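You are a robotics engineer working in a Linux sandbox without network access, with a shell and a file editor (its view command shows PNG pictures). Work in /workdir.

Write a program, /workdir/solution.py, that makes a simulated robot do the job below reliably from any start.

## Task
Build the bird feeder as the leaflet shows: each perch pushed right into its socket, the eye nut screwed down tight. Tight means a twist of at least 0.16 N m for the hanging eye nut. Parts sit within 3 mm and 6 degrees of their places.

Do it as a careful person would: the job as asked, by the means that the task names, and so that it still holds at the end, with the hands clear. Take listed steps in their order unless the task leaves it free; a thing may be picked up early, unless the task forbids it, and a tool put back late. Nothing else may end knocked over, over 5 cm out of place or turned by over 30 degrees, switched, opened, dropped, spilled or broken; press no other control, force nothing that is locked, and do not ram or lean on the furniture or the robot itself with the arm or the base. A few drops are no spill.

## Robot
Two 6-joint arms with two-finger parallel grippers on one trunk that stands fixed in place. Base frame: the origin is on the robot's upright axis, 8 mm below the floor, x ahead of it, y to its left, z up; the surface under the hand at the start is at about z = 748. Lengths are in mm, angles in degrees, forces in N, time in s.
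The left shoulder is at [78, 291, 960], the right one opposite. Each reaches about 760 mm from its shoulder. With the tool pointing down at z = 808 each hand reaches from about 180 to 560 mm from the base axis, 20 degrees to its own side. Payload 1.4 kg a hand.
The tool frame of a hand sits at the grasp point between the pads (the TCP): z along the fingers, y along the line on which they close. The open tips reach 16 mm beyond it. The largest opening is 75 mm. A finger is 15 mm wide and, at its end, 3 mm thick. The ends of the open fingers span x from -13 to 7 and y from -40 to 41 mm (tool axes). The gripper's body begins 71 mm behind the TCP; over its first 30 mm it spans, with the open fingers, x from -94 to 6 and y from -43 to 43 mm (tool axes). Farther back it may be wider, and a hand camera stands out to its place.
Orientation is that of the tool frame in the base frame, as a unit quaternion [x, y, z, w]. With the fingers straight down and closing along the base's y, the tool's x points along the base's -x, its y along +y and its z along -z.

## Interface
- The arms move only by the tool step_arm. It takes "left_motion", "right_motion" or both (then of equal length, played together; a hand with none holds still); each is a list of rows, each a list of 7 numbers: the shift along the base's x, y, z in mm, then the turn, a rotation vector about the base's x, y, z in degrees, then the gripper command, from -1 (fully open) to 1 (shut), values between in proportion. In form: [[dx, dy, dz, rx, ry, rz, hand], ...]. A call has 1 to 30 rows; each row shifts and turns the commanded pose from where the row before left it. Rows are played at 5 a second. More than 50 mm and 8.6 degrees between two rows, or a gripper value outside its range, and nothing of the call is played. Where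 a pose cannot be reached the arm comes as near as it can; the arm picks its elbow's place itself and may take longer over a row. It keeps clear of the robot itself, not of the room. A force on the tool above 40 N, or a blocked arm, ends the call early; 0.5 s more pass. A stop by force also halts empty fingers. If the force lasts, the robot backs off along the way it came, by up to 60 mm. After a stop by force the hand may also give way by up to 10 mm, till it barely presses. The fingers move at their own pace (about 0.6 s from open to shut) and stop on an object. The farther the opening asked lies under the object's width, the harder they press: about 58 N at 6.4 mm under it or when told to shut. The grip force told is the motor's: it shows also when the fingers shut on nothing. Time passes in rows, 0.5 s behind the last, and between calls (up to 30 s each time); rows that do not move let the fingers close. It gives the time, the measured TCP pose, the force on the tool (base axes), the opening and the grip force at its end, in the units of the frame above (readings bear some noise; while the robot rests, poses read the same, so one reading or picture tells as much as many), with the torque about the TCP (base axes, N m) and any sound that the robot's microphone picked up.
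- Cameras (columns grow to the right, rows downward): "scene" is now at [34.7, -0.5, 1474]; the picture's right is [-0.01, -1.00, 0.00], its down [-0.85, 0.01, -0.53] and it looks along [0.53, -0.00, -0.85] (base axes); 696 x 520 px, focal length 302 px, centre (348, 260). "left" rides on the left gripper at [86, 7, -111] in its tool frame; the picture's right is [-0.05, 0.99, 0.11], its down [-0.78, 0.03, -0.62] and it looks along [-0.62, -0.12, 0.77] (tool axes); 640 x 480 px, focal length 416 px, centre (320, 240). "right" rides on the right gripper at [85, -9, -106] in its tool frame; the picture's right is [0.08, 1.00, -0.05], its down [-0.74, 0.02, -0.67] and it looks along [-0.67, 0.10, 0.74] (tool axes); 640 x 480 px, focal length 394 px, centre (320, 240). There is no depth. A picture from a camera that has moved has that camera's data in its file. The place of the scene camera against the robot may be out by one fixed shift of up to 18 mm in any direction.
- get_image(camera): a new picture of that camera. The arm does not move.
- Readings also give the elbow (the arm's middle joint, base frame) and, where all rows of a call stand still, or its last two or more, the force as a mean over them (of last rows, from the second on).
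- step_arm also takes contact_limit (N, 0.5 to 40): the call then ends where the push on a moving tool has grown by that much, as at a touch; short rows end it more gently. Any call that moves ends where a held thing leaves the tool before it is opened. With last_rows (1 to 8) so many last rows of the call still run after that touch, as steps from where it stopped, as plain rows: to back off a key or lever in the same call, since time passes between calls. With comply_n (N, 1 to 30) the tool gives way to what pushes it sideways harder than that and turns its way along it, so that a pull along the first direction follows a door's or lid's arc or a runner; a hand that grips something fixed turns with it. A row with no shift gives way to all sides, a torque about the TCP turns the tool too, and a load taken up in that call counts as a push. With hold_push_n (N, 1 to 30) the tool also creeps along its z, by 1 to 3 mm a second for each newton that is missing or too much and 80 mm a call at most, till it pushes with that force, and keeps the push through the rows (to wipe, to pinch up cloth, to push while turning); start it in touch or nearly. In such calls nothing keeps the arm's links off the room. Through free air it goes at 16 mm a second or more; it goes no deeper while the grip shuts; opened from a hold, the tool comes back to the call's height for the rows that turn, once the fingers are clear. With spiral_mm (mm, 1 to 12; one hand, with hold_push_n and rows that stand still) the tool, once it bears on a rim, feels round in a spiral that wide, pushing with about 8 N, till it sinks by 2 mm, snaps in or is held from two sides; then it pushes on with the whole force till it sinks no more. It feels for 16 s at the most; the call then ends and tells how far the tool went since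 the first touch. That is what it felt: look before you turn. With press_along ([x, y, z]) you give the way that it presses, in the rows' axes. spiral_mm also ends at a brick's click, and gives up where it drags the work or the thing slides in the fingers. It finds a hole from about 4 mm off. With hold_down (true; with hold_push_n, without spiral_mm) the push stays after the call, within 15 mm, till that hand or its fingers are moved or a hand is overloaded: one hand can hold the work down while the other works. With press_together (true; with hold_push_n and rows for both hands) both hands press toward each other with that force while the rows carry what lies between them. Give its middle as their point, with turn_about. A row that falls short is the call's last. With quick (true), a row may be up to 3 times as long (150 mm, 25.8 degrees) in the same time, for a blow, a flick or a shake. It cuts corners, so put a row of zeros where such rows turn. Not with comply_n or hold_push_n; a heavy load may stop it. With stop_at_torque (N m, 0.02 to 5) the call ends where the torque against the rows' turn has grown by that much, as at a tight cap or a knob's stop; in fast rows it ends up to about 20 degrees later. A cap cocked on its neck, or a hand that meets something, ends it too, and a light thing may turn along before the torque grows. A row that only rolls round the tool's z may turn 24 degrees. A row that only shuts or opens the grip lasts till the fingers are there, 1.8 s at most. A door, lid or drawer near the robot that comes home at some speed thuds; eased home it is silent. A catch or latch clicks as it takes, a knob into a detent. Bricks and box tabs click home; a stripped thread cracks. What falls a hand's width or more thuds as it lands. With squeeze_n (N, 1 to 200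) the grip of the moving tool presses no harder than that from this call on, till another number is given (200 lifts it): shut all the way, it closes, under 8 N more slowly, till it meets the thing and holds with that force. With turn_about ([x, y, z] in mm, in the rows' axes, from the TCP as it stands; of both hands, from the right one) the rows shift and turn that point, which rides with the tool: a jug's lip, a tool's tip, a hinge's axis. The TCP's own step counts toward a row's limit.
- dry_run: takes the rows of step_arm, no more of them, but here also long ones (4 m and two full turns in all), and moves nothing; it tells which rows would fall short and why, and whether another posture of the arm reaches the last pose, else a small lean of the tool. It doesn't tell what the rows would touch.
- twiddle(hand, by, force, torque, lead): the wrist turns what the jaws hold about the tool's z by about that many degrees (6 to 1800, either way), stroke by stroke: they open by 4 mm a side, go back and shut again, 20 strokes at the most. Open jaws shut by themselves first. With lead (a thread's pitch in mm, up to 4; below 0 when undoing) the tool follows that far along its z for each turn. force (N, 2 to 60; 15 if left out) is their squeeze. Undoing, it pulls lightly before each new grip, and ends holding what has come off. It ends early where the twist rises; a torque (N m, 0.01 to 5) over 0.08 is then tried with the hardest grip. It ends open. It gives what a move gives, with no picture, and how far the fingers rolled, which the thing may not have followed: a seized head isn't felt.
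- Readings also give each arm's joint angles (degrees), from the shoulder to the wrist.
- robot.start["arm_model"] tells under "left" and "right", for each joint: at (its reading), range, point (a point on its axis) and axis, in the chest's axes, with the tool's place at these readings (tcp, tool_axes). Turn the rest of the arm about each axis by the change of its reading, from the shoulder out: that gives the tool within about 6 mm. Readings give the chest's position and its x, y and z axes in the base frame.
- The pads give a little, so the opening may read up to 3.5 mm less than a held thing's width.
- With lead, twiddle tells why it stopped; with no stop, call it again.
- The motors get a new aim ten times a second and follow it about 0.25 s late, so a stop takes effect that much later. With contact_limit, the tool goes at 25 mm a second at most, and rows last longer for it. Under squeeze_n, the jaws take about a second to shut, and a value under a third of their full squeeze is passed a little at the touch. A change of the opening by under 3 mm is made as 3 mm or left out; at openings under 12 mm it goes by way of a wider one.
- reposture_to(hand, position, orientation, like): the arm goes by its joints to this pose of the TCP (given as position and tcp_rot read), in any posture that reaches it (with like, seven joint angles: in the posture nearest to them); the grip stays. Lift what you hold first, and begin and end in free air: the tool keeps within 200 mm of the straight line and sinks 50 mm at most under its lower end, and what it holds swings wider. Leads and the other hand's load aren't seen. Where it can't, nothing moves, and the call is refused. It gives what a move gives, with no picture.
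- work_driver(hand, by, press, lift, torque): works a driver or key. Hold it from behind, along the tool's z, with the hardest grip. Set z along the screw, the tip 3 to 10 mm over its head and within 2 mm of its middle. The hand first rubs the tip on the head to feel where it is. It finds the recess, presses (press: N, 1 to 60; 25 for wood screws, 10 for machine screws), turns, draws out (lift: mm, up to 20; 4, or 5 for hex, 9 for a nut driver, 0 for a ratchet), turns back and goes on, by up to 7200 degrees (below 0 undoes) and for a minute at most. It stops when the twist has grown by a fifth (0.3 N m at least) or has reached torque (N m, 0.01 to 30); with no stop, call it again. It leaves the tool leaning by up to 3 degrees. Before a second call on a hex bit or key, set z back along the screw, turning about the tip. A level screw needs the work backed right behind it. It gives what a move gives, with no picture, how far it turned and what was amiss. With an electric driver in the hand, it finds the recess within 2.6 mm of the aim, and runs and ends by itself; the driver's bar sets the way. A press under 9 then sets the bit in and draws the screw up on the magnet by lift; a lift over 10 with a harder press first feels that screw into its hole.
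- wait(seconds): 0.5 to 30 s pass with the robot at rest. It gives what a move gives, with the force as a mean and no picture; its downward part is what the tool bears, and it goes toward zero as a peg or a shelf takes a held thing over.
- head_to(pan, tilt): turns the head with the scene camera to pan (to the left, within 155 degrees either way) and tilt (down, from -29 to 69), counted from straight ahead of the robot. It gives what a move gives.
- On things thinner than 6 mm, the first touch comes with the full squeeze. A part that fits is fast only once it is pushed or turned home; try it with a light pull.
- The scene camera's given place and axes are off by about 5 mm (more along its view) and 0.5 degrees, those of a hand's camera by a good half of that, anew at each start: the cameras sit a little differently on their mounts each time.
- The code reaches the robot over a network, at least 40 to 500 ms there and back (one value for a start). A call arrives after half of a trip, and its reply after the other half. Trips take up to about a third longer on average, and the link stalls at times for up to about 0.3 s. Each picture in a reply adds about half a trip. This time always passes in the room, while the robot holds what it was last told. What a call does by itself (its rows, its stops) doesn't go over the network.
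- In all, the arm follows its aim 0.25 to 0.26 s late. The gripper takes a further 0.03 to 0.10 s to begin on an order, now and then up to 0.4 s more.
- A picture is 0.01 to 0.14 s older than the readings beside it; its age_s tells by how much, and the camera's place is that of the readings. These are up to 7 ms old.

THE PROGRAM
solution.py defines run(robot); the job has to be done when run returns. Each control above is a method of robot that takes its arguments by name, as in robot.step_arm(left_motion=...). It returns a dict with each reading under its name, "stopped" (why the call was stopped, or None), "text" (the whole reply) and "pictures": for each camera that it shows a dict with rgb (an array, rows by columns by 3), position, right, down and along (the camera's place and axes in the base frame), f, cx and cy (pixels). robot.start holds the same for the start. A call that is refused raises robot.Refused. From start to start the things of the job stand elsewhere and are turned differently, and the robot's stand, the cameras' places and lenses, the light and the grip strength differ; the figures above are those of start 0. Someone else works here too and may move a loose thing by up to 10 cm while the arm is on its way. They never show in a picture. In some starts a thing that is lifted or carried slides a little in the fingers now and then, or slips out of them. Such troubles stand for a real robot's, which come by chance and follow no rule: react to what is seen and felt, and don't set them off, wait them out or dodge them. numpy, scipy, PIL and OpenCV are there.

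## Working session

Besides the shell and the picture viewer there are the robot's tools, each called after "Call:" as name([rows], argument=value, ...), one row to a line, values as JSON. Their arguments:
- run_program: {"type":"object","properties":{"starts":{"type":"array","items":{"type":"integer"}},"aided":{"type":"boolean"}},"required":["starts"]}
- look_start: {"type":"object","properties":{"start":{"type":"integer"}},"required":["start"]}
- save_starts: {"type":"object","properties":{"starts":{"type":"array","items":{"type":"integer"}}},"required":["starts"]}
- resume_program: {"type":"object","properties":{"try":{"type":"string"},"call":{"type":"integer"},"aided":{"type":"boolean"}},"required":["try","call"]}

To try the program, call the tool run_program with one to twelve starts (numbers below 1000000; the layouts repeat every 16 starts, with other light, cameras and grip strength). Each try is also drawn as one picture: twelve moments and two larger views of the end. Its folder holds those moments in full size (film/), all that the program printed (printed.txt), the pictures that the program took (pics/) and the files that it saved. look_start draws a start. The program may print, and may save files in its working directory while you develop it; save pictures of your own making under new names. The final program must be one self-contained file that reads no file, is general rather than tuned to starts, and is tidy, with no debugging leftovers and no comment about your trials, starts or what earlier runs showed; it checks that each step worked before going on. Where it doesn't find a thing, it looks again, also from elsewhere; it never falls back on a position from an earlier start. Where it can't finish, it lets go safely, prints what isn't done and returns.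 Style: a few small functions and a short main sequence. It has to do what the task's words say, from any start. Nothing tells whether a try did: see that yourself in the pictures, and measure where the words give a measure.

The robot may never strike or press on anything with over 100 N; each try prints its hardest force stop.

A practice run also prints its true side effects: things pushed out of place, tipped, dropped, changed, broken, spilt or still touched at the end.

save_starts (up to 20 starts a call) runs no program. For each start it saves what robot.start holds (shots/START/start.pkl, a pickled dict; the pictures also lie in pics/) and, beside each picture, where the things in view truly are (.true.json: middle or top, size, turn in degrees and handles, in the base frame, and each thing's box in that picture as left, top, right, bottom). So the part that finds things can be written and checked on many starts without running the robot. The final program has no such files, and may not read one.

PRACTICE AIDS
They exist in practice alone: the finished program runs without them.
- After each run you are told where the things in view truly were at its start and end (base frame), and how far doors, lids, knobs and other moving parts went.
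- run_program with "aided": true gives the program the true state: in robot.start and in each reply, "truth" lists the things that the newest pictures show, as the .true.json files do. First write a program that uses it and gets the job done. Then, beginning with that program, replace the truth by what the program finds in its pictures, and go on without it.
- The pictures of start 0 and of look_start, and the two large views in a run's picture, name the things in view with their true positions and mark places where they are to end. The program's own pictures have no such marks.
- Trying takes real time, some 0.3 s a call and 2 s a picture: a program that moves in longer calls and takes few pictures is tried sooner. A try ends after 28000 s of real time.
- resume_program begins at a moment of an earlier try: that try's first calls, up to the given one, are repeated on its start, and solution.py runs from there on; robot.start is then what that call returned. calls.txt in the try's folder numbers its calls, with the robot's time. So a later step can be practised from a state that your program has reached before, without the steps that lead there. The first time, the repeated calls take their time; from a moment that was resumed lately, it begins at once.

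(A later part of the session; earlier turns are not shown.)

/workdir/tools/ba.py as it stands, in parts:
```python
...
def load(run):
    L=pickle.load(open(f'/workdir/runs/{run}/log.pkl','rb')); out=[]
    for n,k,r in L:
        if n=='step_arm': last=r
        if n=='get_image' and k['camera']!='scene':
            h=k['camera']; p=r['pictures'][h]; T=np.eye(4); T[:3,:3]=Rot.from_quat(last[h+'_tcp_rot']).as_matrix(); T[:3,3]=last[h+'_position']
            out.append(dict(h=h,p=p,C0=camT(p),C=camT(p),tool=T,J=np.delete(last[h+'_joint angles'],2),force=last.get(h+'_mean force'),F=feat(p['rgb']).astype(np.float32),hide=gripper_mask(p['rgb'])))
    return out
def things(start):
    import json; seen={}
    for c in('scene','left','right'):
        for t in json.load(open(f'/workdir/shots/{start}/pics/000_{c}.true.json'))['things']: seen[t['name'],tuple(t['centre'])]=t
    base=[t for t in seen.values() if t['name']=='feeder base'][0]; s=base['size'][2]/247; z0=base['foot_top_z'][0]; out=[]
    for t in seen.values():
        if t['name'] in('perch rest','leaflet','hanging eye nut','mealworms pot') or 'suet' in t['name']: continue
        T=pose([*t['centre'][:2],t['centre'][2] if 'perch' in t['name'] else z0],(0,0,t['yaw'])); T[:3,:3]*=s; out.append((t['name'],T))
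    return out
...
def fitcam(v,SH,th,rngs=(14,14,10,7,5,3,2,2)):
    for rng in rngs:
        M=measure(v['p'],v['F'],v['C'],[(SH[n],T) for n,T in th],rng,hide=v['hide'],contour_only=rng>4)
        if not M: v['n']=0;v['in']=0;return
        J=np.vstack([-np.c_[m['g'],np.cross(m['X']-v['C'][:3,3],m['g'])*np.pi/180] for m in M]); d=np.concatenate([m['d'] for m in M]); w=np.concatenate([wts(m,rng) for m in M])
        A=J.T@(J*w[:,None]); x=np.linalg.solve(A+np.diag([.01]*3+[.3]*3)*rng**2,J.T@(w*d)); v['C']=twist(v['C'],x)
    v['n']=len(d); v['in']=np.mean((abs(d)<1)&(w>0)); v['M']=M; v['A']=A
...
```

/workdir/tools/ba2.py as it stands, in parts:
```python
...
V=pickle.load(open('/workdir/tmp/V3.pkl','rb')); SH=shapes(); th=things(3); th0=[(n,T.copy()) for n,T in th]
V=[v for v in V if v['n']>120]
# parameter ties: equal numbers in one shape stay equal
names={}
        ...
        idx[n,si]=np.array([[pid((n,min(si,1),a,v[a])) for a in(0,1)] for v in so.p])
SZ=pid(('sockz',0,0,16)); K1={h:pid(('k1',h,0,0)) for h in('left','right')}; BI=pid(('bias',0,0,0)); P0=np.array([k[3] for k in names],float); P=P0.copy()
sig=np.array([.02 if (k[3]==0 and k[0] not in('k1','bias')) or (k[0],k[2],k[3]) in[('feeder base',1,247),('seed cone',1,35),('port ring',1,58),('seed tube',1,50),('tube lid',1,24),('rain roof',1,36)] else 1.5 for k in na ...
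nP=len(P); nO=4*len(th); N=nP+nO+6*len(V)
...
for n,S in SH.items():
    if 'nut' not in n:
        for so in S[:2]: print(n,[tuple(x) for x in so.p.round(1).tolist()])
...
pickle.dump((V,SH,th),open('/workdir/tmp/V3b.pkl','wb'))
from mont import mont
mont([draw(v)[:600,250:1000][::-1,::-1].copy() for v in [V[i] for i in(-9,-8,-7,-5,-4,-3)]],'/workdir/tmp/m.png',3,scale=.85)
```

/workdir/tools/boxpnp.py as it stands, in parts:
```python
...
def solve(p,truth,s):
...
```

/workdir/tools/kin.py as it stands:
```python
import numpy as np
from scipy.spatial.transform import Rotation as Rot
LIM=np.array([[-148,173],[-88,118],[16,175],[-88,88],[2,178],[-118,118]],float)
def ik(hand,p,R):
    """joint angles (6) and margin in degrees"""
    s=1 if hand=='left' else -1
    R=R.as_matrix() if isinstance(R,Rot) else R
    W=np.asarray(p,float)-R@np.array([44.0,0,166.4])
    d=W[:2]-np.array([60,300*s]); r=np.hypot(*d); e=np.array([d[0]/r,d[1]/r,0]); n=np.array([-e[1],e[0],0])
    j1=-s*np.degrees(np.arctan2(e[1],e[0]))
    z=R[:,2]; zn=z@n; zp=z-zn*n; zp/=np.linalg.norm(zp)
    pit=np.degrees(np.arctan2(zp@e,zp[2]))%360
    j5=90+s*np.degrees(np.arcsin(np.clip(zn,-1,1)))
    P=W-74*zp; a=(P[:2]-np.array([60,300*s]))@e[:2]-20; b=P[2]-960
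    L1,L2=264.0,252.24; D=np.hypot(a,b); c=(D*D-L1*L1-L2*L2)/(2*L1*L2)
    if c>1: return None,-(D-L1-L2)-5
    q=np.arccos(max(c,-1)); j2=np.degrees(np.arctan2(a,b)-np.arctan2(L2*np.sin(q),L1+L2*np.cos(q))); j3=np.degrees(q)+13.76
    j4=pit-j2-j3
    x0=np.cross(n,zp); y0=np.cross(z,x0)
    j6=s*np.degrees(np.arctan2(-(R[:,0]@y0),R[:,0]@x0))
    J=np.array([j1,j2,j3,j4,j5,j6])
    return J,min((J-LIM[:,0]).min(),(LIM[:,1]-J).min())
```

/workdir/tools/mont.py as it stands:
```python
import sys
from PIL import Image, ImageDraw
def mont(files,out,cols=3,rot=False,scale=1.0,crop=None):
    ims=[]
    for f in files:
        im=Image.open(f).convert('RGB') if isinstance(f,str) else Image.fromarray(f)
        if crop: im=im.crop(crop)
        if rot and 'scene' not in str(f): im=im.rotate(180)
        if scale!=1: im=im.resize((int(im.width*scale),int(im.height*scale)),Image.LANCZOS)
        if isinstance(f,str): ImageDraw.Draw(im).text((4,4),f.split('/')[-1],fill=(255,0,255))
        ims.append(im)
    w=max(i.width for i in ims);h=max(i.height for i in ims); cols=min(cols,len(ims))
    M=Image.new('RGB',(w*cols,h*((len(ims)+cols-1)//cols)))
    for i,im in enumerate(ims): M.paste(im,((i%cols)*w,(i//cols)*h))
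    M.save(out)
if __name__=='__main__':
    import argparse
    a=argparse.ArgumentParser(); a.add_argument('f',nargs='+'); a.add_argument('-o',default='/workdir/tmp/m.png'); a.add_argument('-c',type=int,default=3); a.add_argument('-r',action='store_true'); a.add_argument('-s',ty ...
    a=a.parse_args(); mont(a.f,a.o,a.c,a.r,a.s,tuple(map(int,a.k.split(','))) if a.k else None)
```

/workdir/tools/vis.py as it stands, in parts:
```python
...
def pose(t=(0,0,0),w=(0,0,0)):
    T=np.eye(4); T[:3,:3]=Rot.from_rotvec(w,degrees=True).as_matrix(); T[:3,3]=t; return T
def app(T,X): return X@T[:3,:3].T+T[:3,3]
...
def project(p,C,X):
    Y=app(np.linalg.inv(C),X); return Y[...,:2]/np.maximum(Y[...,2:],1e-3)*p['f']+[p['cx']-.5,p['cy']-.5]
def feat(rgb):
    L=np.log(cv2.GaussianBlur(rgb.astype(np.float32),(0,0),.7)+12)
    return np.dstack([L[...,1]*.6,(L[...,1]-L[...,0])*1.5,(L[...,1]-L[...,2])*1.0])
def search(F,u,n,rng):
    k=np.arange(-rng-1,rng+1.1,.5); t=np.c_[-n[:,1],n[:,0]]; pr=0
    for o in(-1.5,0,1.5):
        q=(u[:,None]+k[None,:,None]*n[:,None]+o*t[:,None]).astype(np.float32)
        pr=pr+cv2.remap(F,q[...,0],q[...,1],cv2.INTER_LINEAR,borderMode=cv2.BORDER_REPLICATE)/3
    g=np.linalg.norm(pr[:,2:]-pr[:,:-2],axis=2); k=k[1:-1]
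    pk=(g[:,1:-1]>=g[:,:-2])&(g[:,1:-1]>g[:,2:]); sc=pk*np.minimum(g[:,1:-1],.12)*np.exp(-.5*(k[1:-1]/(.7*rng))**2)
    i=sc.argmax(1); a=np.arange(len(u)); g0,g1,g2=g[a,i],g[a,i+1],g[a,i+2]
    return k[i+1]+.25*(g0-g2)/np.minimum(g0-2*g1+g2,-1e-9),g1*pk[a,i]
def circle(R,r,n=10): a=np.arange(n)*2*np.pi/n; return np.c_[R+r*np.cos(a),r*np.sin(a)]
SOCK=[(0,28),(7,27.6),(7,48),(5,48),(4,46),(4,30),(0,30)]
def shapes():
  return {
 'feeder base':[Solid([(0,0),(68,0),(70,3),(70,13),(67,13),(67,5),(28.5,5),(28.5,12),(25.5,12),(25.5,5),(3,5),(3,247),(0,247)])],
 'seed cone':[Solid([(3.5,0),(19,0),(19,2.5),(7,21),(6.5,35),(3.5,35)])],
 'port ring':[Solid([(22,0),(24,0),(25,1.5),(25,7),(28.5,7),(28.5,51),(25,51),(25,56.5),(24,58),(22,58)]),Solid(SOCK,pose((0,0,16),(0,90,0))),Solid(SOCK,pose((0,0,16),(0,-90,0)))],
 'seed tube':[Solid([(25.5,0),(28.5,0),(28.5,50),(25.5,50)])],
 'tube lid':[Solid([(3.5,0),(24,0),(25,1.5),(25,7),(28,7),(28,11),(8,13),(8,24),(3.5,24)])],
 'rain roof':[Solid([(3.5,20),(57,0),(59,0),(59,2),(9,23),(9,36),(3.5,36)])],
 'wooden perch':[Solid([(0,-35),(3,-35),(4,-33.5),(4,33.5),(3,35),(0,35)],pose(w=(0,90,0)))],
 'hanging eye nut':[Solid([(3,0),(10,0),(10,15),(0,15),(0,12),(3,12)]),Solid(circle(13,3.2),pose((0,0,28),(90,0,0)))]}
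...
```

View /workdir/tmp/m.png

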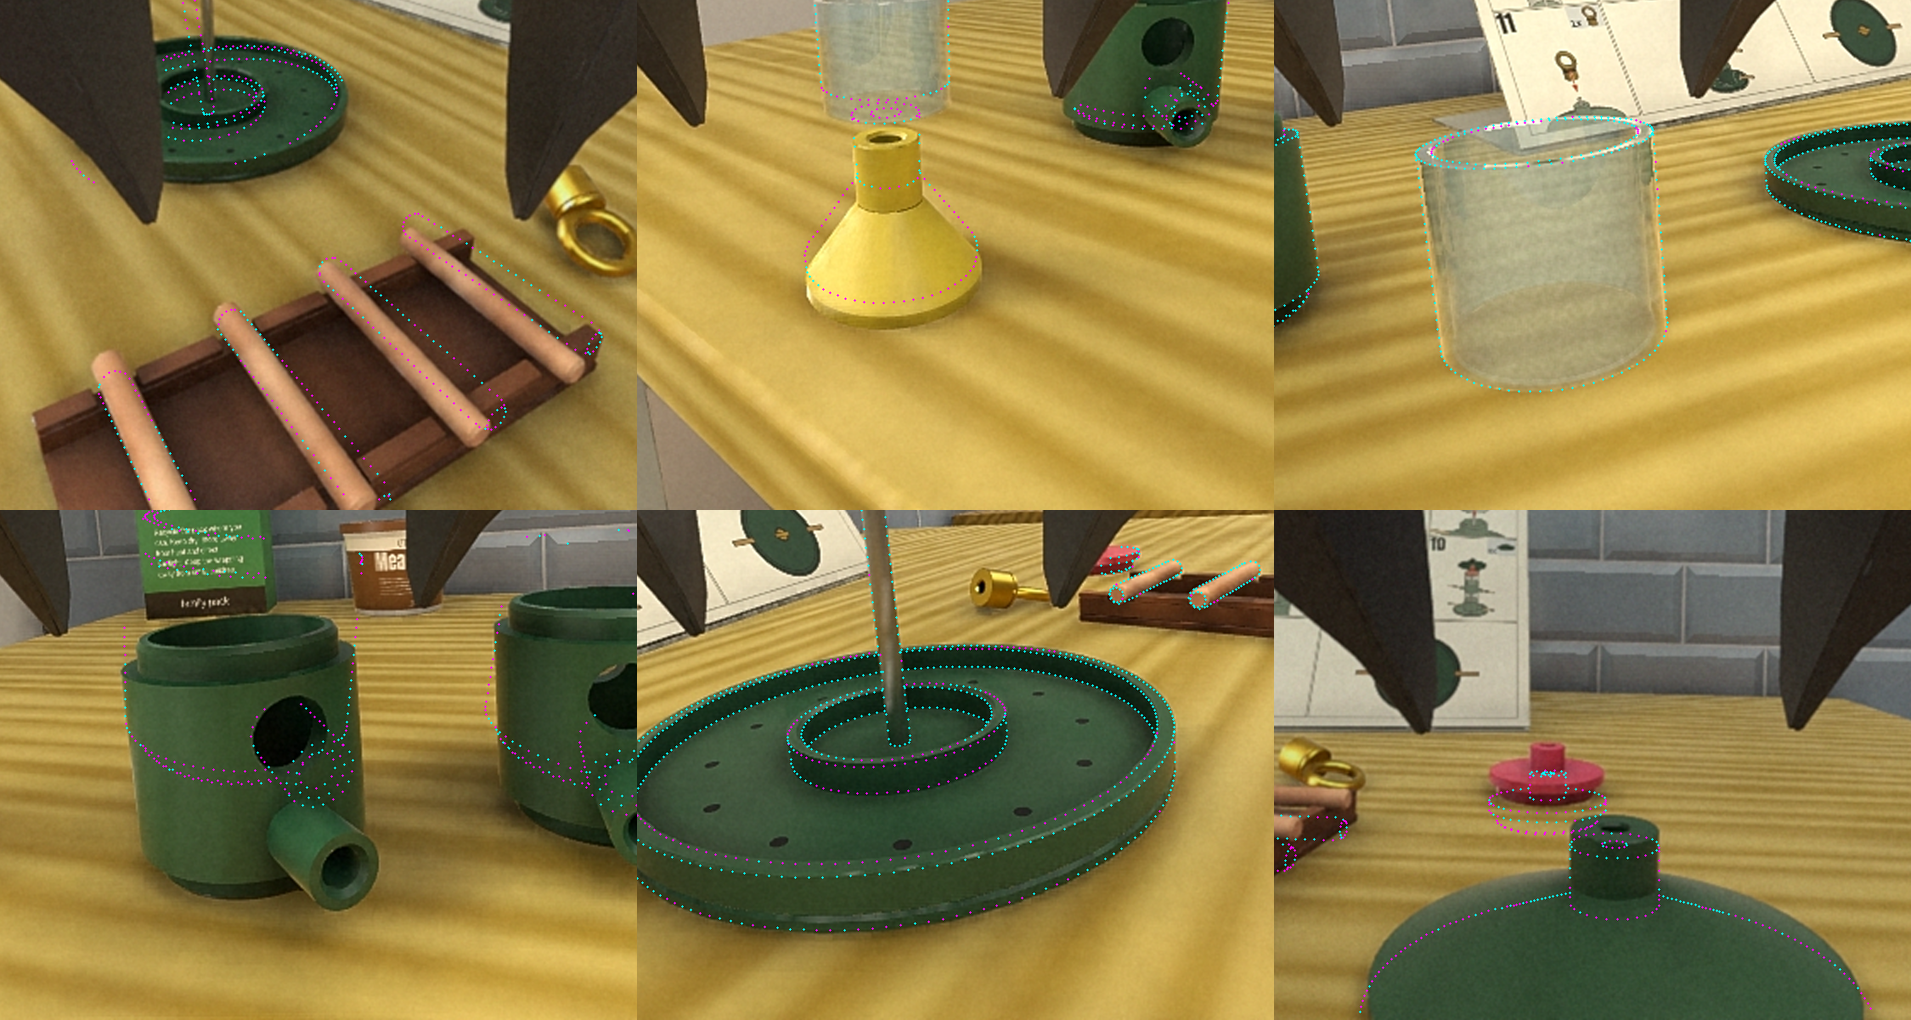

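```bash
cd /workdir/tools; cat >> kin.py <<'E'
def axes(hand,T):
    """points and axes of six joints for read tool pose T"""
    s=1 if hand=='left' else -1
    R=T[:3,:3]; W=T[:3,3]-R@np.array([44.0,0,166.4]); O=np.array([60,300*s,960.]); d=W-O; d[2]=0; e=d/np.linalg.norm(d); n=np.array([-e[1],e[0],0])
    z=R[:,2]; zp=z-(z@n)*n; zp/=np.linalg.norm(zp); P=W-74*zp; S=O+20*e; D=np.linalg.norm(P-S); u=(P-S)/D
    a=min((D*D+264**2-252.24**2)/(2*D),264); E=S+a*u+np.sqrt(264**2-a*a)*np.cross(u,n)
    return np.array([O,S,E,P,W,W]),np.array([[0,0,1.],n,n,n,np.cross(n,zp),z])
E
cat > em.py <<'E'
from ba import *
from kin import *
from scipy.optimize import least_squares
np.set_printoptions(suppress=True,linewidth=170)
def grav(h,T):
    P,A=axes(h,T); c=[(P[1]+P[2])/2,(P[2]+P[3])/2,(P[3]+P[4])/2,app(T,np.array([-40,0,-100.]))]; m=[1.3,1.0,.4,1.0]; first=[0,0,1,2,3,3]
    return np.array([sum(np.cross(c[k]-P[j],[0,0,-9.8*m[k]])@A[j] for k in range(first[j],4))/1000 for j in range(6)])
def true_tool(h,T,dq):
    P,A=axes(h,T); M=np.eye(4)
    for p,a,d in zip(P,A,dq): M=M@pose(p,a*d)@pose(-p)
    return M@T
def logT(D): return np.r_[D[:3,3],Rot.from_matrix(D[:3,:3]).as_rotvec(degrees=True)]
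if __name__=='__main__':
  V,SH,th=pickle.load(open(sys.argv[1],'rb'))
  for h in('left','right'):
    W=[v for v in V if v['h']==h and v['in']>.78 and v['n']>400]
    for mode in('off','grav','grav+base'):
        def model(x,v):
            T=true_tool(h,v['tool'],x[:6]+x[12:18]*grav(h,v['tool'])*(mode!='off'))
            if mode=='grav+base': T=pose(x[18:21]+np.array([60,0,960]),x[21:24])@pose([-60,0,-960])@T
            return T@np.linalg.inv(v['tool'])@v['C0']@pose(x[6:9],x[9:12])
        def res(x,v):
            C=model(x,v); ct=np.linalg.inv(v['C0'])@v['tool']; return logT(np.linalg.inv(C@ct)@v['C']@ct)
        f=lambda x:np.r_[np.concatenate([res(x,v)*[1,1,1,4,4,4] for v in W]),x[:6]/5,x[6:9]/3,x[9:12]/.4,x[12:18]/2,x[18:21]/5,x[21:]/1]
        x=least_squares(f,np.zeros(24),loss='soft_l1').x; R=np.array([res(x,v) for v in W])
        print(h,mode,len(W),'q',x[:6].round(2),'mount',x[6:12].round(2),'k',x[12:18].round(2),x[18:].round(2),'rms',R.std(0).round(2))
        if mode=='grav':
          for v,r in list(zip(W,R))[:16]:
            T=true_tool(h,v['tool'],x[:6]); P,A=axes(h,v['tool']); Jm=np.vstack([np.cross(A,T[:3,3]-P).T*np.pi/180,A.T]); dq=np.linalg.solve(Jm,np.r_[T[:3,:3]@r[:3],T[:3,:3]@r[3:]])
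            print('   ',v['J'].round().astype(int),r.round(1),'dq',dq.round(2),grav(h,v['tool'])[1:].round(2))
E
python em.py ../tmp/V3b.pkl
```

```text
left off 28 q [-0.67 -0.44  0.55 -0.57 -1.88  0.6 ] mount [-0.73 -1.16  0.89 -0.23 -0.22 -0.08] k [0. 0. 0. 0. 0. 0.] [0. 0. 0. 0. 0. 0.] rms [1.2  1.01 1.14 0.32 0.24 0.15]
left grav 28 q [-0.67 -1.14 -0.02 -0.59 -1.86  0.61] mount [-0.79 -1.14  0.67 -0.18 -0.19 -0.07] k [ 0.    0.09  0.12 -0.01 -0.24 -0.  ] [0. 0. 0. 0. 0. 0.] rms [1.13 1.02 0.84 0.31 0.22 0.14]
    [  0  13  83  73  83 -34] [-1.1 -0.8 -0.5 -0.1  0.   0.1] dq [-0.28  0.04 -0.2   0.09 -0.19 -0.15] [ 6.64  4.91  0.26 -0.06 -0.  ]
    [-21  20  91  55 103  43] [ 0.9  2.  -0.4  0.6  0.8  0.2] dq [ 0.52 -0.26  0.29  0.11  1.09  0.65] [7.66 5.01 0.35 0.12 0.  ]
    [  8  34  67  77  90 -13] [-1.2  1.1 -0.6 -0.1 -0.3 -0.1] dq [ 0.1   0.03 -0.25 -0.11 -0.05 -0.03] [ 9.14  4.7   0.    0.01 -0.  ]
    [-40  17  83  74  67 -77] [ 2.1 -0.3  0.9  0.2 -0.1 -0. ] dq [ 0.32  0.04  0.34 -0.09  0.21  0.36] [ 7.17  4.83  0.14 -0.22 -0.  ]
    [-29  32  78  54  91   4] [ 1.   3.1  0.6  0.6  0.4 -0.2] dq [ 0.65  0.11 -0.02  0.24  0.76  0.4 ] [9.27 5.03 0.37 0.   0.  ]
    [ 26  12  95  64 105  61] [ 0.5 -0.7 -0.5  0.1 -0.  -0.1] dq [-0.13 -0.01 -0.05  0.02  0.02 -0.2 ] [6.54 4.9  0.21 0.14 0.  ]
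    [ 43  19 110  24 116  40] [-1.1  0.1  0.7 -0.3 -0.3  0.1] dq [-0.03  0.21 -0.23  0.01 -0.45  0.04] [ 7.48  4.87  0.63  0.23 -0.  ]
    [-11  16  78  79  75 -66] [-0.6 -0.8 -0.4 -0.3  0.   0.1] dq [-0.2  -0.38  0.4  -0.32 -0.17 -0.13] [ 6.97  4.79  0.16 -0.13 -0.  ]
    [ 25 -15 132  35 122  46] [ 0.2  0.2 -0.9 -0.1  0.2  0.1] dq [-0.06 -0.03 -0.18  0.45  0.06 -0.11] [3.21 5.2  0.64 0.28 0.  ]
    [-12   8 122  30  60 -54] [-1.1 -0.7  0.3 -0.2  0.1  0.1] dq [-0.35 -0.23  0.2  -0.31 -0.34 -0.38] [ 5.83  4.69  0.48 -0.28 -0.  ]
    [-48  21  89  62  66 -71] [ 1.5 -0.2  2.   0.4 -0.2 -0. ] dq [0.19 0.35 0.07 0.03 0.29 0.31] [ 7.74  4.85  0.19 -0.23  0.  ]
    [ 37   7  96  72 114  78] [ 1.2 -0.4 -0.3  0.1 -0.1 -0. ] dq [-0.29 -0.05  0.14 -0.09 -0.13 -0.3 ] [5.77 4.81 0.12 0.23 0.  ]
    [-13  40  62  74  88 -36] [-0.4 -0.6 -0.3  0.  -0.2  0.1] dq [-0.04 -0.22  0.27 -0.22  0.16  0.06] [ 9.88  4.77  0.07 -0.   -0.  ]
    [-22  31  69  75  81 -58] [-0.3  0.1  0.7  0.1 -0.1  0.1] dq [ 0.01  0.11 -0.03 -0.02  0.14  0.11] [ 8.88  4.8   0.11 -0.07  0.  ]
    [12 16 89 67 96 35] [ 0.2 -0.1 -0.3  0.1  0.  -0. ] dq [ 0.02 -0.08  0.04 -0.02  0.11 -0.01] [7.06 4.88 0.18 0.04 0.  ]
    [ 44  24  76  65 108  50] [-0.7 -1.   0.3 -0.1 -0.3  0. ] dq [-0.13  0.23 -0.3  -0.   -0.32 -0.06] [8.3  5.04 0.35 0.16 0.  ]
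left grav+base 28 q [-0.66  0.12  0.22 -0.72 -2.01  0.91] mount [ 0.64  0.52  1.01  0.16 -0.23 -0.17] k [-0.    0.04  0.03  0.11  0.22  0.  ] [-1.08 -2.99 -0.4  -0.25 -1.    0.2 ] rms [0.31 0.78 0.42 0.1  0.11 0.11]
right off 16 q [ 1.63 -1.3   2.07 -4.58  1.72 -1.1 ] mount [ 3.83  1.19 -9.29 -0.4  -0.25 -0.56] k [0. 0. 0. 0. 0. 0.] [0. 0. 0. 0. 0. 0.] rms [1.88 3.99 2.22 0.34 0.1  0.14]
right grav 16 q [ 1.63 -2.3   0.06 -4.53  1.75 -1.1 ] mount [ 3.82  1.45 -8.95 -0.62 -0.25 -0.58] k [-0.    0.12  0.46 -0.2   0.78 -0.01] [0. 0. 0. 0. 0. 0.] rms [1.69 3.61 1.27 0.42 0.14 0.16]
    [ -1   8 118  31  88  -5] [ 1.6 -4.5 -0.6 -0.   0.1  0.2] dq [-0.88 -0.12  0.08  0.21 -0.41 -0.57] [5.99 4.95 0.58 0.02 0.  ]
    [ 57   9 126  35 131  74] [-0.6 -0.2 -0.4  0.5 -0.  -0.4] dq [ 0.07  0.36 -0.71  1.11  0.22  0.21] [ 5.51  4.28  0.25 -0.39 -0.  ]
    [26 39 68 67 99 56] [-0.3 -5.7  0.9 -0.6  0.   0.1] dq [-0.62 -1.67  3.11 -2.04 -0.45 -0.64] [ 9.77  4.82  0.13 -0.06 -0.  ]
    [25  6 96 64 94 16] [-0.6  0.5 -0.6 -0.1  0.2  0.2] dq [-0.    0.23 -0.44  0.35 -0.12  0.16] [ 5.79  5.03  0.34 -0.03 -0.  ]
    [ 65  23  97  68 132 104] [-0.  -0.3 -0.9  0.1 -0.   0.1] dq [ 0.1  -0.02 -0.12  0.32 -0.05  0.33] [ 7.42  4.28 -0.21 -0.4   0.  ]
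    [ 23  28  88  56 104  60] [-0.7 -6.1  0.7 -0.6  0.2 -0.1] dq [-0.74 -1.4   2.38 -1.64 -0.55 -1.02] [ 8.49  4.78  0.19 -0.12  0.  ]
    [ 72  23 100  70 132 109] [ 1.8  1.5 -1.   0.1 -0.1  0.2] dq [ 0.32  0.58 -0.69  0.54 -0.01  0.69] [ 7.19  4.13 -0.3  -0.39 -0.  ]
    [24 40 61 79 90 59] [ 0.7 -6.2  2.5 -0.8 -0.1  0.1] dq [-0.5  -2.45  4.86 -3.14 -0.36 -0.47] [ 9.78  4.68 -0.02  0.04 -0.  ]
    [ 15  30  84  41  86 -10] [-0.6 -3.  -1.   0.1 -0.2  0.1] dq [-0.36 -0.09 -0.1  -0.   -0.08 -0.23] [9.2  5.2  0.59 0.04 0.  ]
    [ 69   9 105  67 124  92] [ 1.8  2.2 -1.8  0.2 -0.1 -0. ] dq [ 0.53  0.67 -0.91  0.79  0.1   0.74] [ 5.87  4.58 -0.04 -0.34  0.  ]
    [ 23  22 100  41  85 -19] [-2.3  2.3  1.1  0.1  0.  -0.1] dq [ 0.52  0.29 -0.35 -0.02  0.31  0.4 ] [7.81 4.85 0.4  0.05 0.  ]
    [-11  19 104  43  52 -68] [-1.9  3.2 -0.6  0.3  0.  -0.3] dq [ 0.36 -1.06  1.2  -0.81  0.25  0.42] [7.3  4.79 0.34 0.36 0.  ]
    [ 70  17 108  60 132  98] [ 0.9  0.9 -0.9  0.2 -0.2 -0.1] dq [ 0.29  0.48 -0.61  0.72  0.12  0.56] [ 6.55  4.26 -0.12 -0.41 -0.  ]
    [ -1  16  88  75  89 -67] [ 0.5  6.2  2.6 -0.1  0.  -0.1] dq [ 0.27 -1.15  2.25 -0.99  0.01  0.2 ] [ 6.85  4.7  -0.   -0.03  0.  ]
    [22 56 51 73 90  3] [ 4.2 -4.   0.8 -0.8 -0.2 -0. ] dq [-0.72 -1.74  3.53 -2.   -0.84 -0.84] [11.18  4.67 -0.02 -0.    0.  ]
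    [ 16  32 113   3  64 -36] [-2.6  1.7  1.4  0.4  0.3 -0.1] dq [ 0.68 -0.12  0.01 -0.28  0.86  0.66] [8.51 4.27 0.74 0.23 0.  ]
right grav+base 16 q [ 1.86 -0.23  0.15 -4.14  1.74 -2.43] mount [ 0.91  0.79 -1.1  -0.23 -0.07 -0.14] k [ 0.    0.04  0.07  0.28  0.55 -0.01] [-7.69  5.45  2.96  0.3  -0.53 -1.44] rms [0.59 0.74 0.45 0.14 0.08 0.13]
```

```bash
cd /workdir/tools
cat > em2.py <<'E'
from em import *
def model(x,v,k=None):
    h=v['h']; o=np.array([60,300 if h=='left' else -300,900.])
    T=pose(x[18:21]+o,x[21:24])@pose(-o)@true_tool(h,v['tool'],x[:6]+(x[12:18] if k is None else k)*grav(h,v['tool']))
    return T@np.linalg.inv(v['tool'])@v['C0']@pose(x[6:9],x[9:12])
def res(x,v,k=None):
    C=model(x,v,k); ct=np.linalg.inv(v['C0'])@v['tool']; return logT(np.linalg.inv(C@ct)@v['C']@ct)
SIG=np.r_[[3]*6,[2]*3,[.3]*3,[.3]*6,[6]*3,[1.2]*3]
def calib(W):
    return least_squares(lambda x:np.r_[np.concatenate([res(x,v)*[2,2,2,8,8,8] for v in W]),x/SIG],np.zeros(24),loss='soft_l1').x
if __name__=='__main__':
    V,SH,th=pickle.load(open('../tmp/V3b.pkl','rb'))
    for h in('left','right'):
        x=calib([v for v in V if v['h']==h and v['in']>.78 and v['n']>400])
        for v in V:
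            if v['h']==h: v['C']=model(x,v); fitcam(v,SH,th,(5,4,3,2,2))
    pickle.dump(V,open('../tmp/V3.pkl','wb'))
E
python em2.py
python - <<'E'
import re
s=open('vis.py').read()
s=s.replace("[(0,0),(68,0),(70,3),(70,13),(67,13),(67,5),(28.5,5),(28.5,12),(25.5,12),(25.5,5),(3,5),(3,247),(0,247)]","[(0,0),(67.5,0),(69.5,1.5),(69.5,11),(66,11),(66,4.3),(28.6,4.3),(28.6,10.8),(25.1,10.8),(25.1,4.3),(3,4.3),(3,247),(0,247)]")
s=s.replace("[(3.5,0),(19,0),(19,2.5),(7,21),(6.5,35),(3.5,35)]","[(3.5,0),(19.5,0),(19.5,2),(7.3,20),(7.3,35),(3.5,35)]")
s=s.replace("(59,2),(9,23),(9,36)","(59,2),(47,10.5),(35,16.5),(23,20.5),(10.5,22.5),(10.5,36)")
open('vis.py','w').write(s)
E
sed -i 's/for i in(-9,-8,-7,-5,-4,-3)/for i in(-8,-5,-3,-2,-1,-12)/; s/\[:600,250:1000\]/[:520,300:940]/; s/scale=.85/scale=1/' ba2.py; python ba2.py
```

```text
0 41957 0.579; 1 42197 0.708; 2 42186 0.726; 3 42103 0.729; 4 42296 0.744; 5 42283 0.752; 6 42562 0.755; 7 42296 0.77; 8 42339 0.773; 9 42322 0.776; 10 42368 0.778; 11 42359 0.779; 
feeder base [(0.0, 0.0), (67.3, 0.0), (69.5, 1.2), (69.5, 11.0), (65.8, 11.0), (65.8, 4.3), (28.8, 4.3), (28.8, 10.9), (25.1, 10.9), (25.1, 4.3), (2.8, 4.3), (2.8, 247.0), (0.0, 247.0)]
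seed cone [(3.4, -0.0), (20.2, -0.0), (20.2, 2.6), (7.4, 20.2), (7.4, 34.8), (3.4, 34.8)]
port ring [(21.7, 0.0), (23.8, 0.0), (25.0, 1.3), (25.0, 6.4), (28.7, 6.4), (28.7, 50.7), (25.0, 50.7), (25.0, 56.0), (23.8, 57.9), (21.7, 57.9)]
port ring [(0.0, 28.0), (7.5, 28.1), (7.5, 47.8), (5.4, 47.8), (4.0, 46.3), (4.0, 29.9), (0.0, 29.9)]
seed tube [(25.4, 0.0), (29.1, 0.0), (29.1, 49.5), (25.4, 49.5)]
tube lid [(3.0, 0.0), (21.9, 0.0), (24.5, 1.4), (24.5, 7.1), (28.6, 7.1), (28.6, 11.3), (8.7, 12.4), (8.7, 23.7), (3.0, 23.7)]
rain roof [(3.1, 20.0), (57.0, 0.0), (59.5, 0.0), (59.5, 2.5), (46.1, 8.2), (33.6, 13.0), (22.1, 18.1), (11.1, 22.0), (11.1, 35.5), (3.1, 35.5)]
wooden perch [(0.0, -35.1), (3.1, -35.1), (4.2, -33.3), (4.2, 33.3), (3.1, 35.1), (0.0, 35.1)]
sockz 15.448073418203514 k1% 0.04493718633189153 0.020913772361815963
feeder base [-0.3  0.2  0. ]; seed cone [-0.5 -0.2 -0. ]; port ring [-0.4  0.2 -0. ]; wooden perch [-0.3  0.1  0.3]; wooden perch [ 0.  -0.   0.4]; seed tube [ 0.4 -0.1  0. ]; port ring [0.3 0.  0. ]; wooden perch [ 0.4 -0.1  0.3]; wooden perch [-0.  -0.1  0.2]; seed tube [0.3 0.1 0. ]; tube lid [-0. -0. -0.]; rain roof [ 0.  -0.2  0. ]; 
```

View /workdir/tmp/m.png

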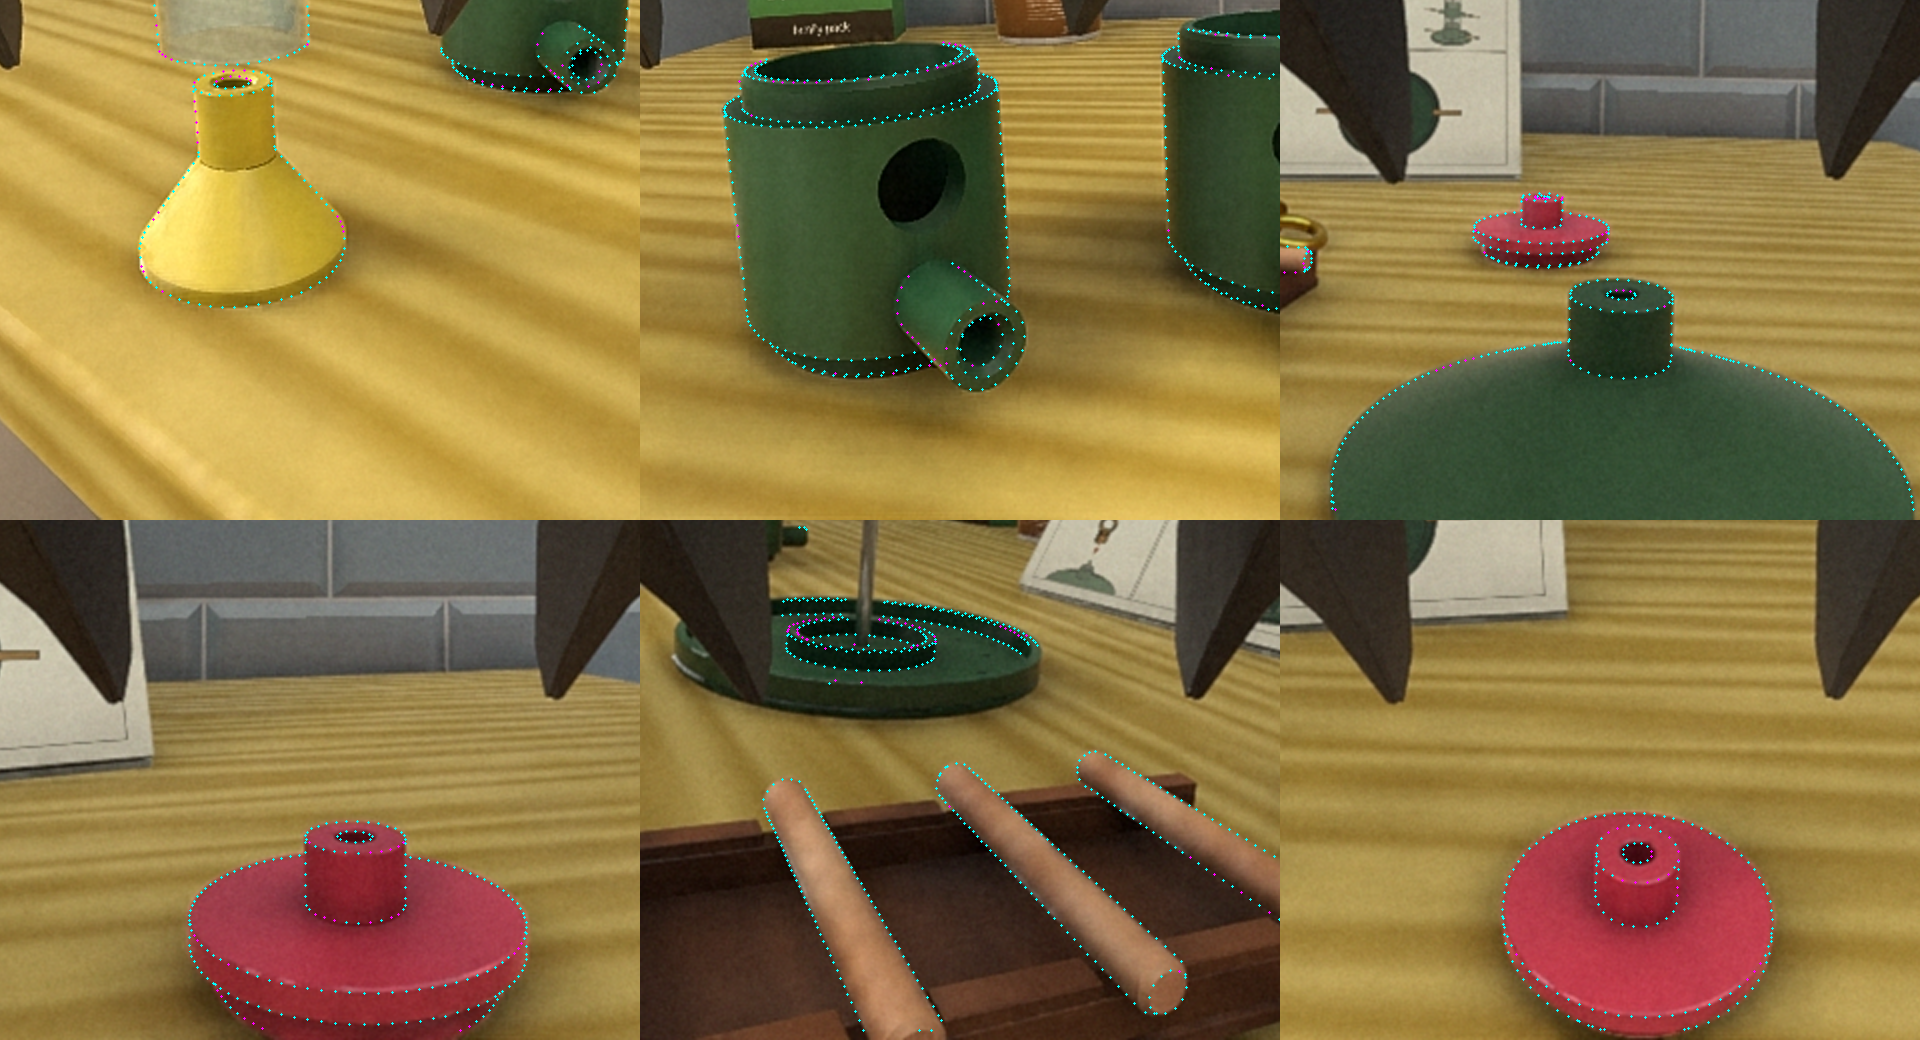

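```bash
cd /workdir/tools; python - <<'E'
s=open('vis.py').read()
s=s.replace("""    L=np.log(cv2.GaussianBlur(rgb.astype(np.float32),(0,0),.7)+12)
""","""    L=cv2.GaussianBlur(rgb.astype(np.float32),(0,0),.7)
""")
s=s.replace("g=np.linalg.norm(pr[:,2:]-pr[:,:-2],axis=2); k=k[1:-1]","g=np.linalg.norm(pr[:,2:]-pr[:,:-2],axis=2)/(pr[...,0].mean(1,keepdims=True)/.6+15); k=k[1:-1]")
s=s.replace("(47,10.5),(35,16.5),(23,20.5),(10.5,22.5),(10.5,36)","(11,22),(11,35.6)").replace("(3.5,36)","(3.5,35.6)").replace("('rain roof',1,36)","('rain roof',1,35.6)")
s=s.replace("(7,27.6),(7,48),(5,48),(4,46),(4,30)","(7.5,28),(7.5,48),(5.4,48),(4,46.4),(4,30)").replace("pose((0,0,16)","pose((0,0,15.5)").replace("(8,13),(8,24)","(8.7,12.4),(8.7,24)")
open('vis.py','w').write(s)
s=open('ba.py').read()
s=s.replace("'leaflet','hanging eye nut',","'leaflet',")
s=s.replace("T[:3,:3]*=s; out","\n        if 'nut' in t['name']: T=pose(t['centre'],(0,0,t['yaw']))@pose(w=(106,0,0))@pose((0,0,-22*s))\n        T[:3,:3]*=s; out")
open('ba.py','w').write(s)
s=open('ba2.py').read()
s=s.replace("V=[v for v in V if v['n']>120]","V=[v for v in V if v['n']>120]\nfor v in V: v['F']=feat(v['p']['rgb'])").replace("'sockz',0,0,16","'sockz',0,0,15.5").replace("if 'nut' not in n:","if 1:").replace("('rain roof',1,36)","('rain roof',1,35.6)")
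s=s[:s.index("from mont")]
open('ba2.py','w').write(s)
E
python ba2.py | cut -c1-400; python - <<'E'
from ba import *
from mont import mont
V,SH,th=pickle.load(open('../tmp/V3b.pkl','rb'))
T=[T for n,T in th if 'nut' in n][0]; out=[]
for v in V:
    Y=app(np.linalg.inv(v['C']),app(T,np.array([0,0,22.]))); u=project(v['p'],v['C'],app(T,np.array([0,0,22.])))
    if 0<Y[2]<330 and 50<u[0]<590 and 40<u[1]<300:
        k=Y[2]/45; im=cv2.warpAffine(v['p']['rgb'],np.array([[-k,0,190+k*u[0]],[0,-k,190+k*u[1]]]),(380,380),flags=cv2.INTER_CUBIC)
        for m in v['M']:
            for q in m['u']: cv2.circle(im,tuple((190-k*(q-u)).astype(int)),1,(0,255,255),-1)
        out.append(im)
mont(out[-10:],'../tmp/m.png',5)
E
```

```text
0 44344 0.575; 1 45973 0.721; 2 46583 0.745; 3 45719 0.755; 4 46536 0.77; 5 45701 0.776; 6 45433 0.779; 7 45452 0.794; 8 45292 0.8; 9 45470 0.801; 10 45482 0.804; 11 45462 0.805; 
feeder base [(0.0, -0.0), (68.8, -0.0), (69.7, 0.7), (69.7, 11.4), (65.9, 11.4), (65.9, 3.9), (28.7, 3.9), (28.7, 10.9), (25.3, 10.9), (25.3, 3.9), (2.9, 3.9), (2.9, 247.0), (0.0, 247.0)]
seed cone [(3.6, 0.0), (20.5, 0.0), (20.5, 3.0), (7.4, 20.0), (7.4, 34.8), (3.6, 34.8)]
port ring [(21.8, -0.0), (23.9, -0.0), (25.0, 1.0), (25.0, 6.6), (28.8, 6.6), (28.8, 50.8), (25.0, 50.8), (25.0, 56.4), (23.9, 57.9), (21.8, 57.9)]
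port ring [(0.0, 28.6), (7.7, 28.6), (7.7, 48.0), (5.5, 48.0), (4.2, 46.1), (4.2, 29.9), (0.0, 29.9)]
seed tube [(25.6, 0.0), (28.9, 0.0), (28.9, 49.5), (25.6, 49.5)]
tube lid [(3.4, 0.0), (23.3, 0.0), (24.1, 0.6), (24.1, 7.2), (28.8, 7.2), (28.8, 11.4), (8.8, 11.9), (8.8, 23.7), (3.4, 23.7)]
rain roof [(3.5, 19.9), (57.0, 0.0), (59.9, 0.0), (59.9, 2.6), (11.3, 21.8), (11.3, 35.4), (3.5, 35.4)]
wooden perch [(0.0, -34.9), (3.0, -34.9), (4.0, -33.2), (4.0, 33.3), (3.0, 35.0), (0.0, 35.0)]
hanging eye nut [(2.8, -0.0), (9.7, -0.0), (9.7, 16.0), (0.0, 16.0), (0.0, 12.0), (2.8, 12.0)]
hanging eye nut [(15.6, 0.0), (14.9, 1.5), (14.0, 2.5), (11.8, 3.2), (10.4, 2.4), (9.7, -0.8), (10.4, -1.6), (12.1, -2.5), (13.9, -2.4), (14.9, -1.6)]
sockz 15.713484096642457 k1% 0.022183734953905215 -0.04176936271321167
feeder base [-0.3  0.2 -0. ]; seed cone [-0.4 -0.3 -0. ]; port ring [-0.4  0.2 -0. ]; wooden perch [-0.3  0.1  0.2]; wooden perch [0.1 0.1 0.3]; seed tube [ 0.4 -0.   0. ]; port ring [0.3 0.  0. ]; wooden perch [ 0.5 -0.   0.3]; wooden perch [ 0.  -0.   0.2]; seed tube [0.3 0.1 0. ]; tube lid [ 0.1 -0.  -0. ]; rain roof [ 0.2 -0.2  0. ]; hanging eye nut [-0.5 -0.2 -0. ]; 
```

View /workdir/tmp/m.png

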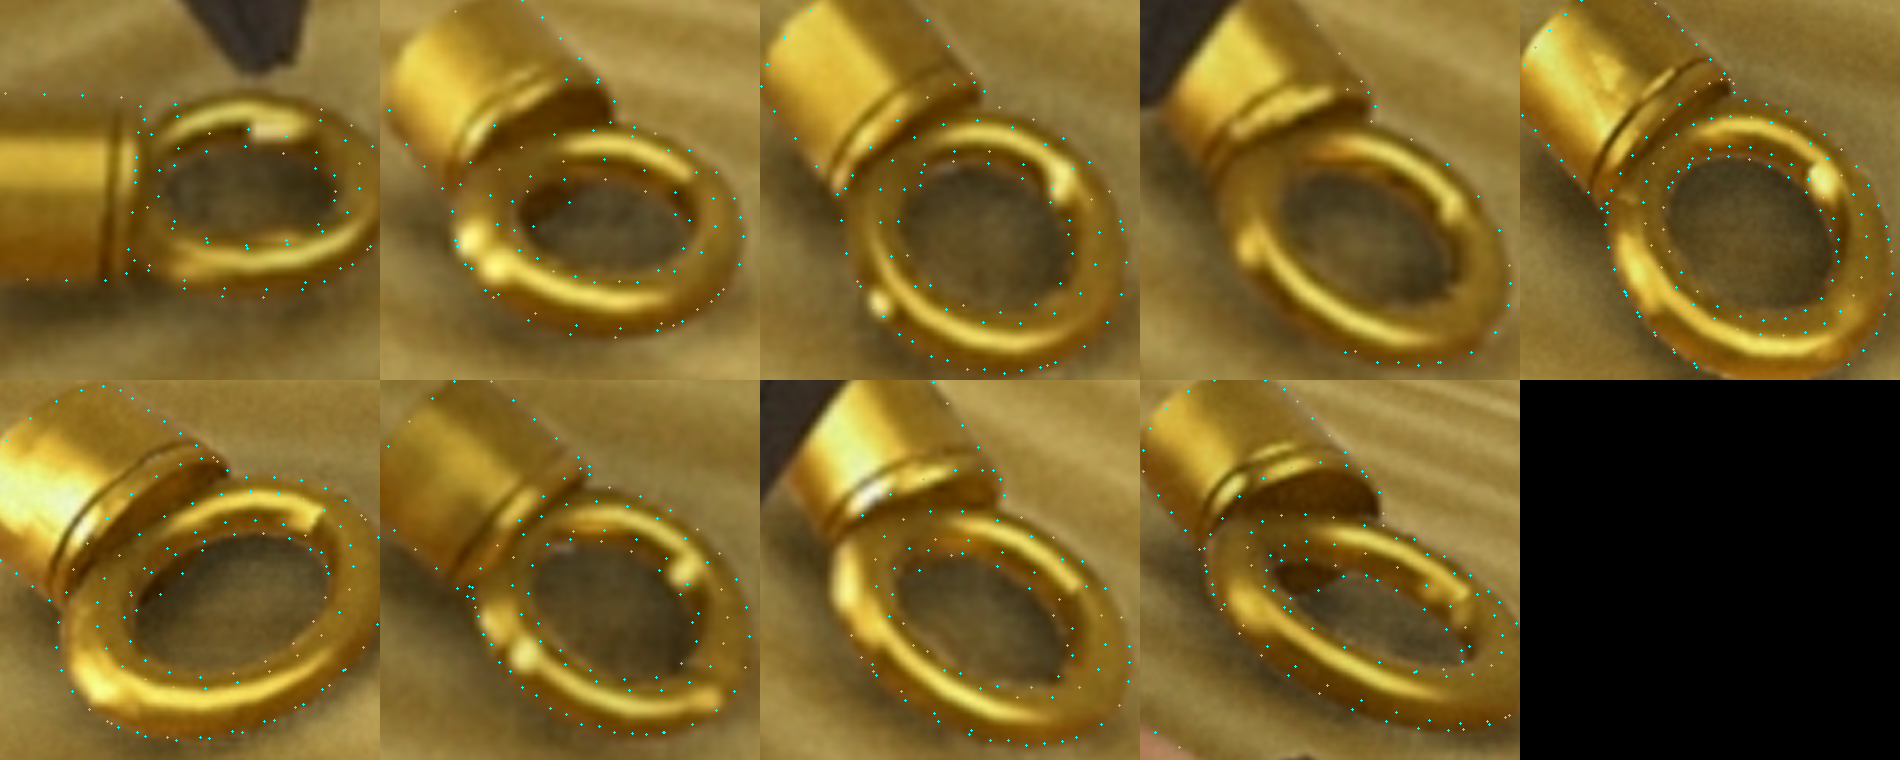

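Call:
save_starts(starts=[16,17,19,32,35,51,100003])

```text
shots/16: start.pkl, pics/000_scene.true.json, pics/000_right.true.json, pics/000_left.true.json
shots/17: start.pkl, pics/000_scene.true.json, pics/000_right.true.json, pics/000_left.true.json
shots/19: start.pkl, pics/000_scene.true.json, pics/000_right.true.json, pics/000_left.true.json
shots/32: start.pkl, pics/000_scene.true.json, pics/000_right.true.json, pics/000_left.true.json
shots/35: start.pkl, pics/000_scene.true.json, pics/000_right.true.json, pics/000_left.true.json
shots/51: start.pkl, pics/000_scene.true.json, pics/000_right.true.json, pics/000_left.true.json
shots/100003: start.pkl, pics/000_scene.true.json, pics/000_right.true.json, pics/000_left.true.json
```

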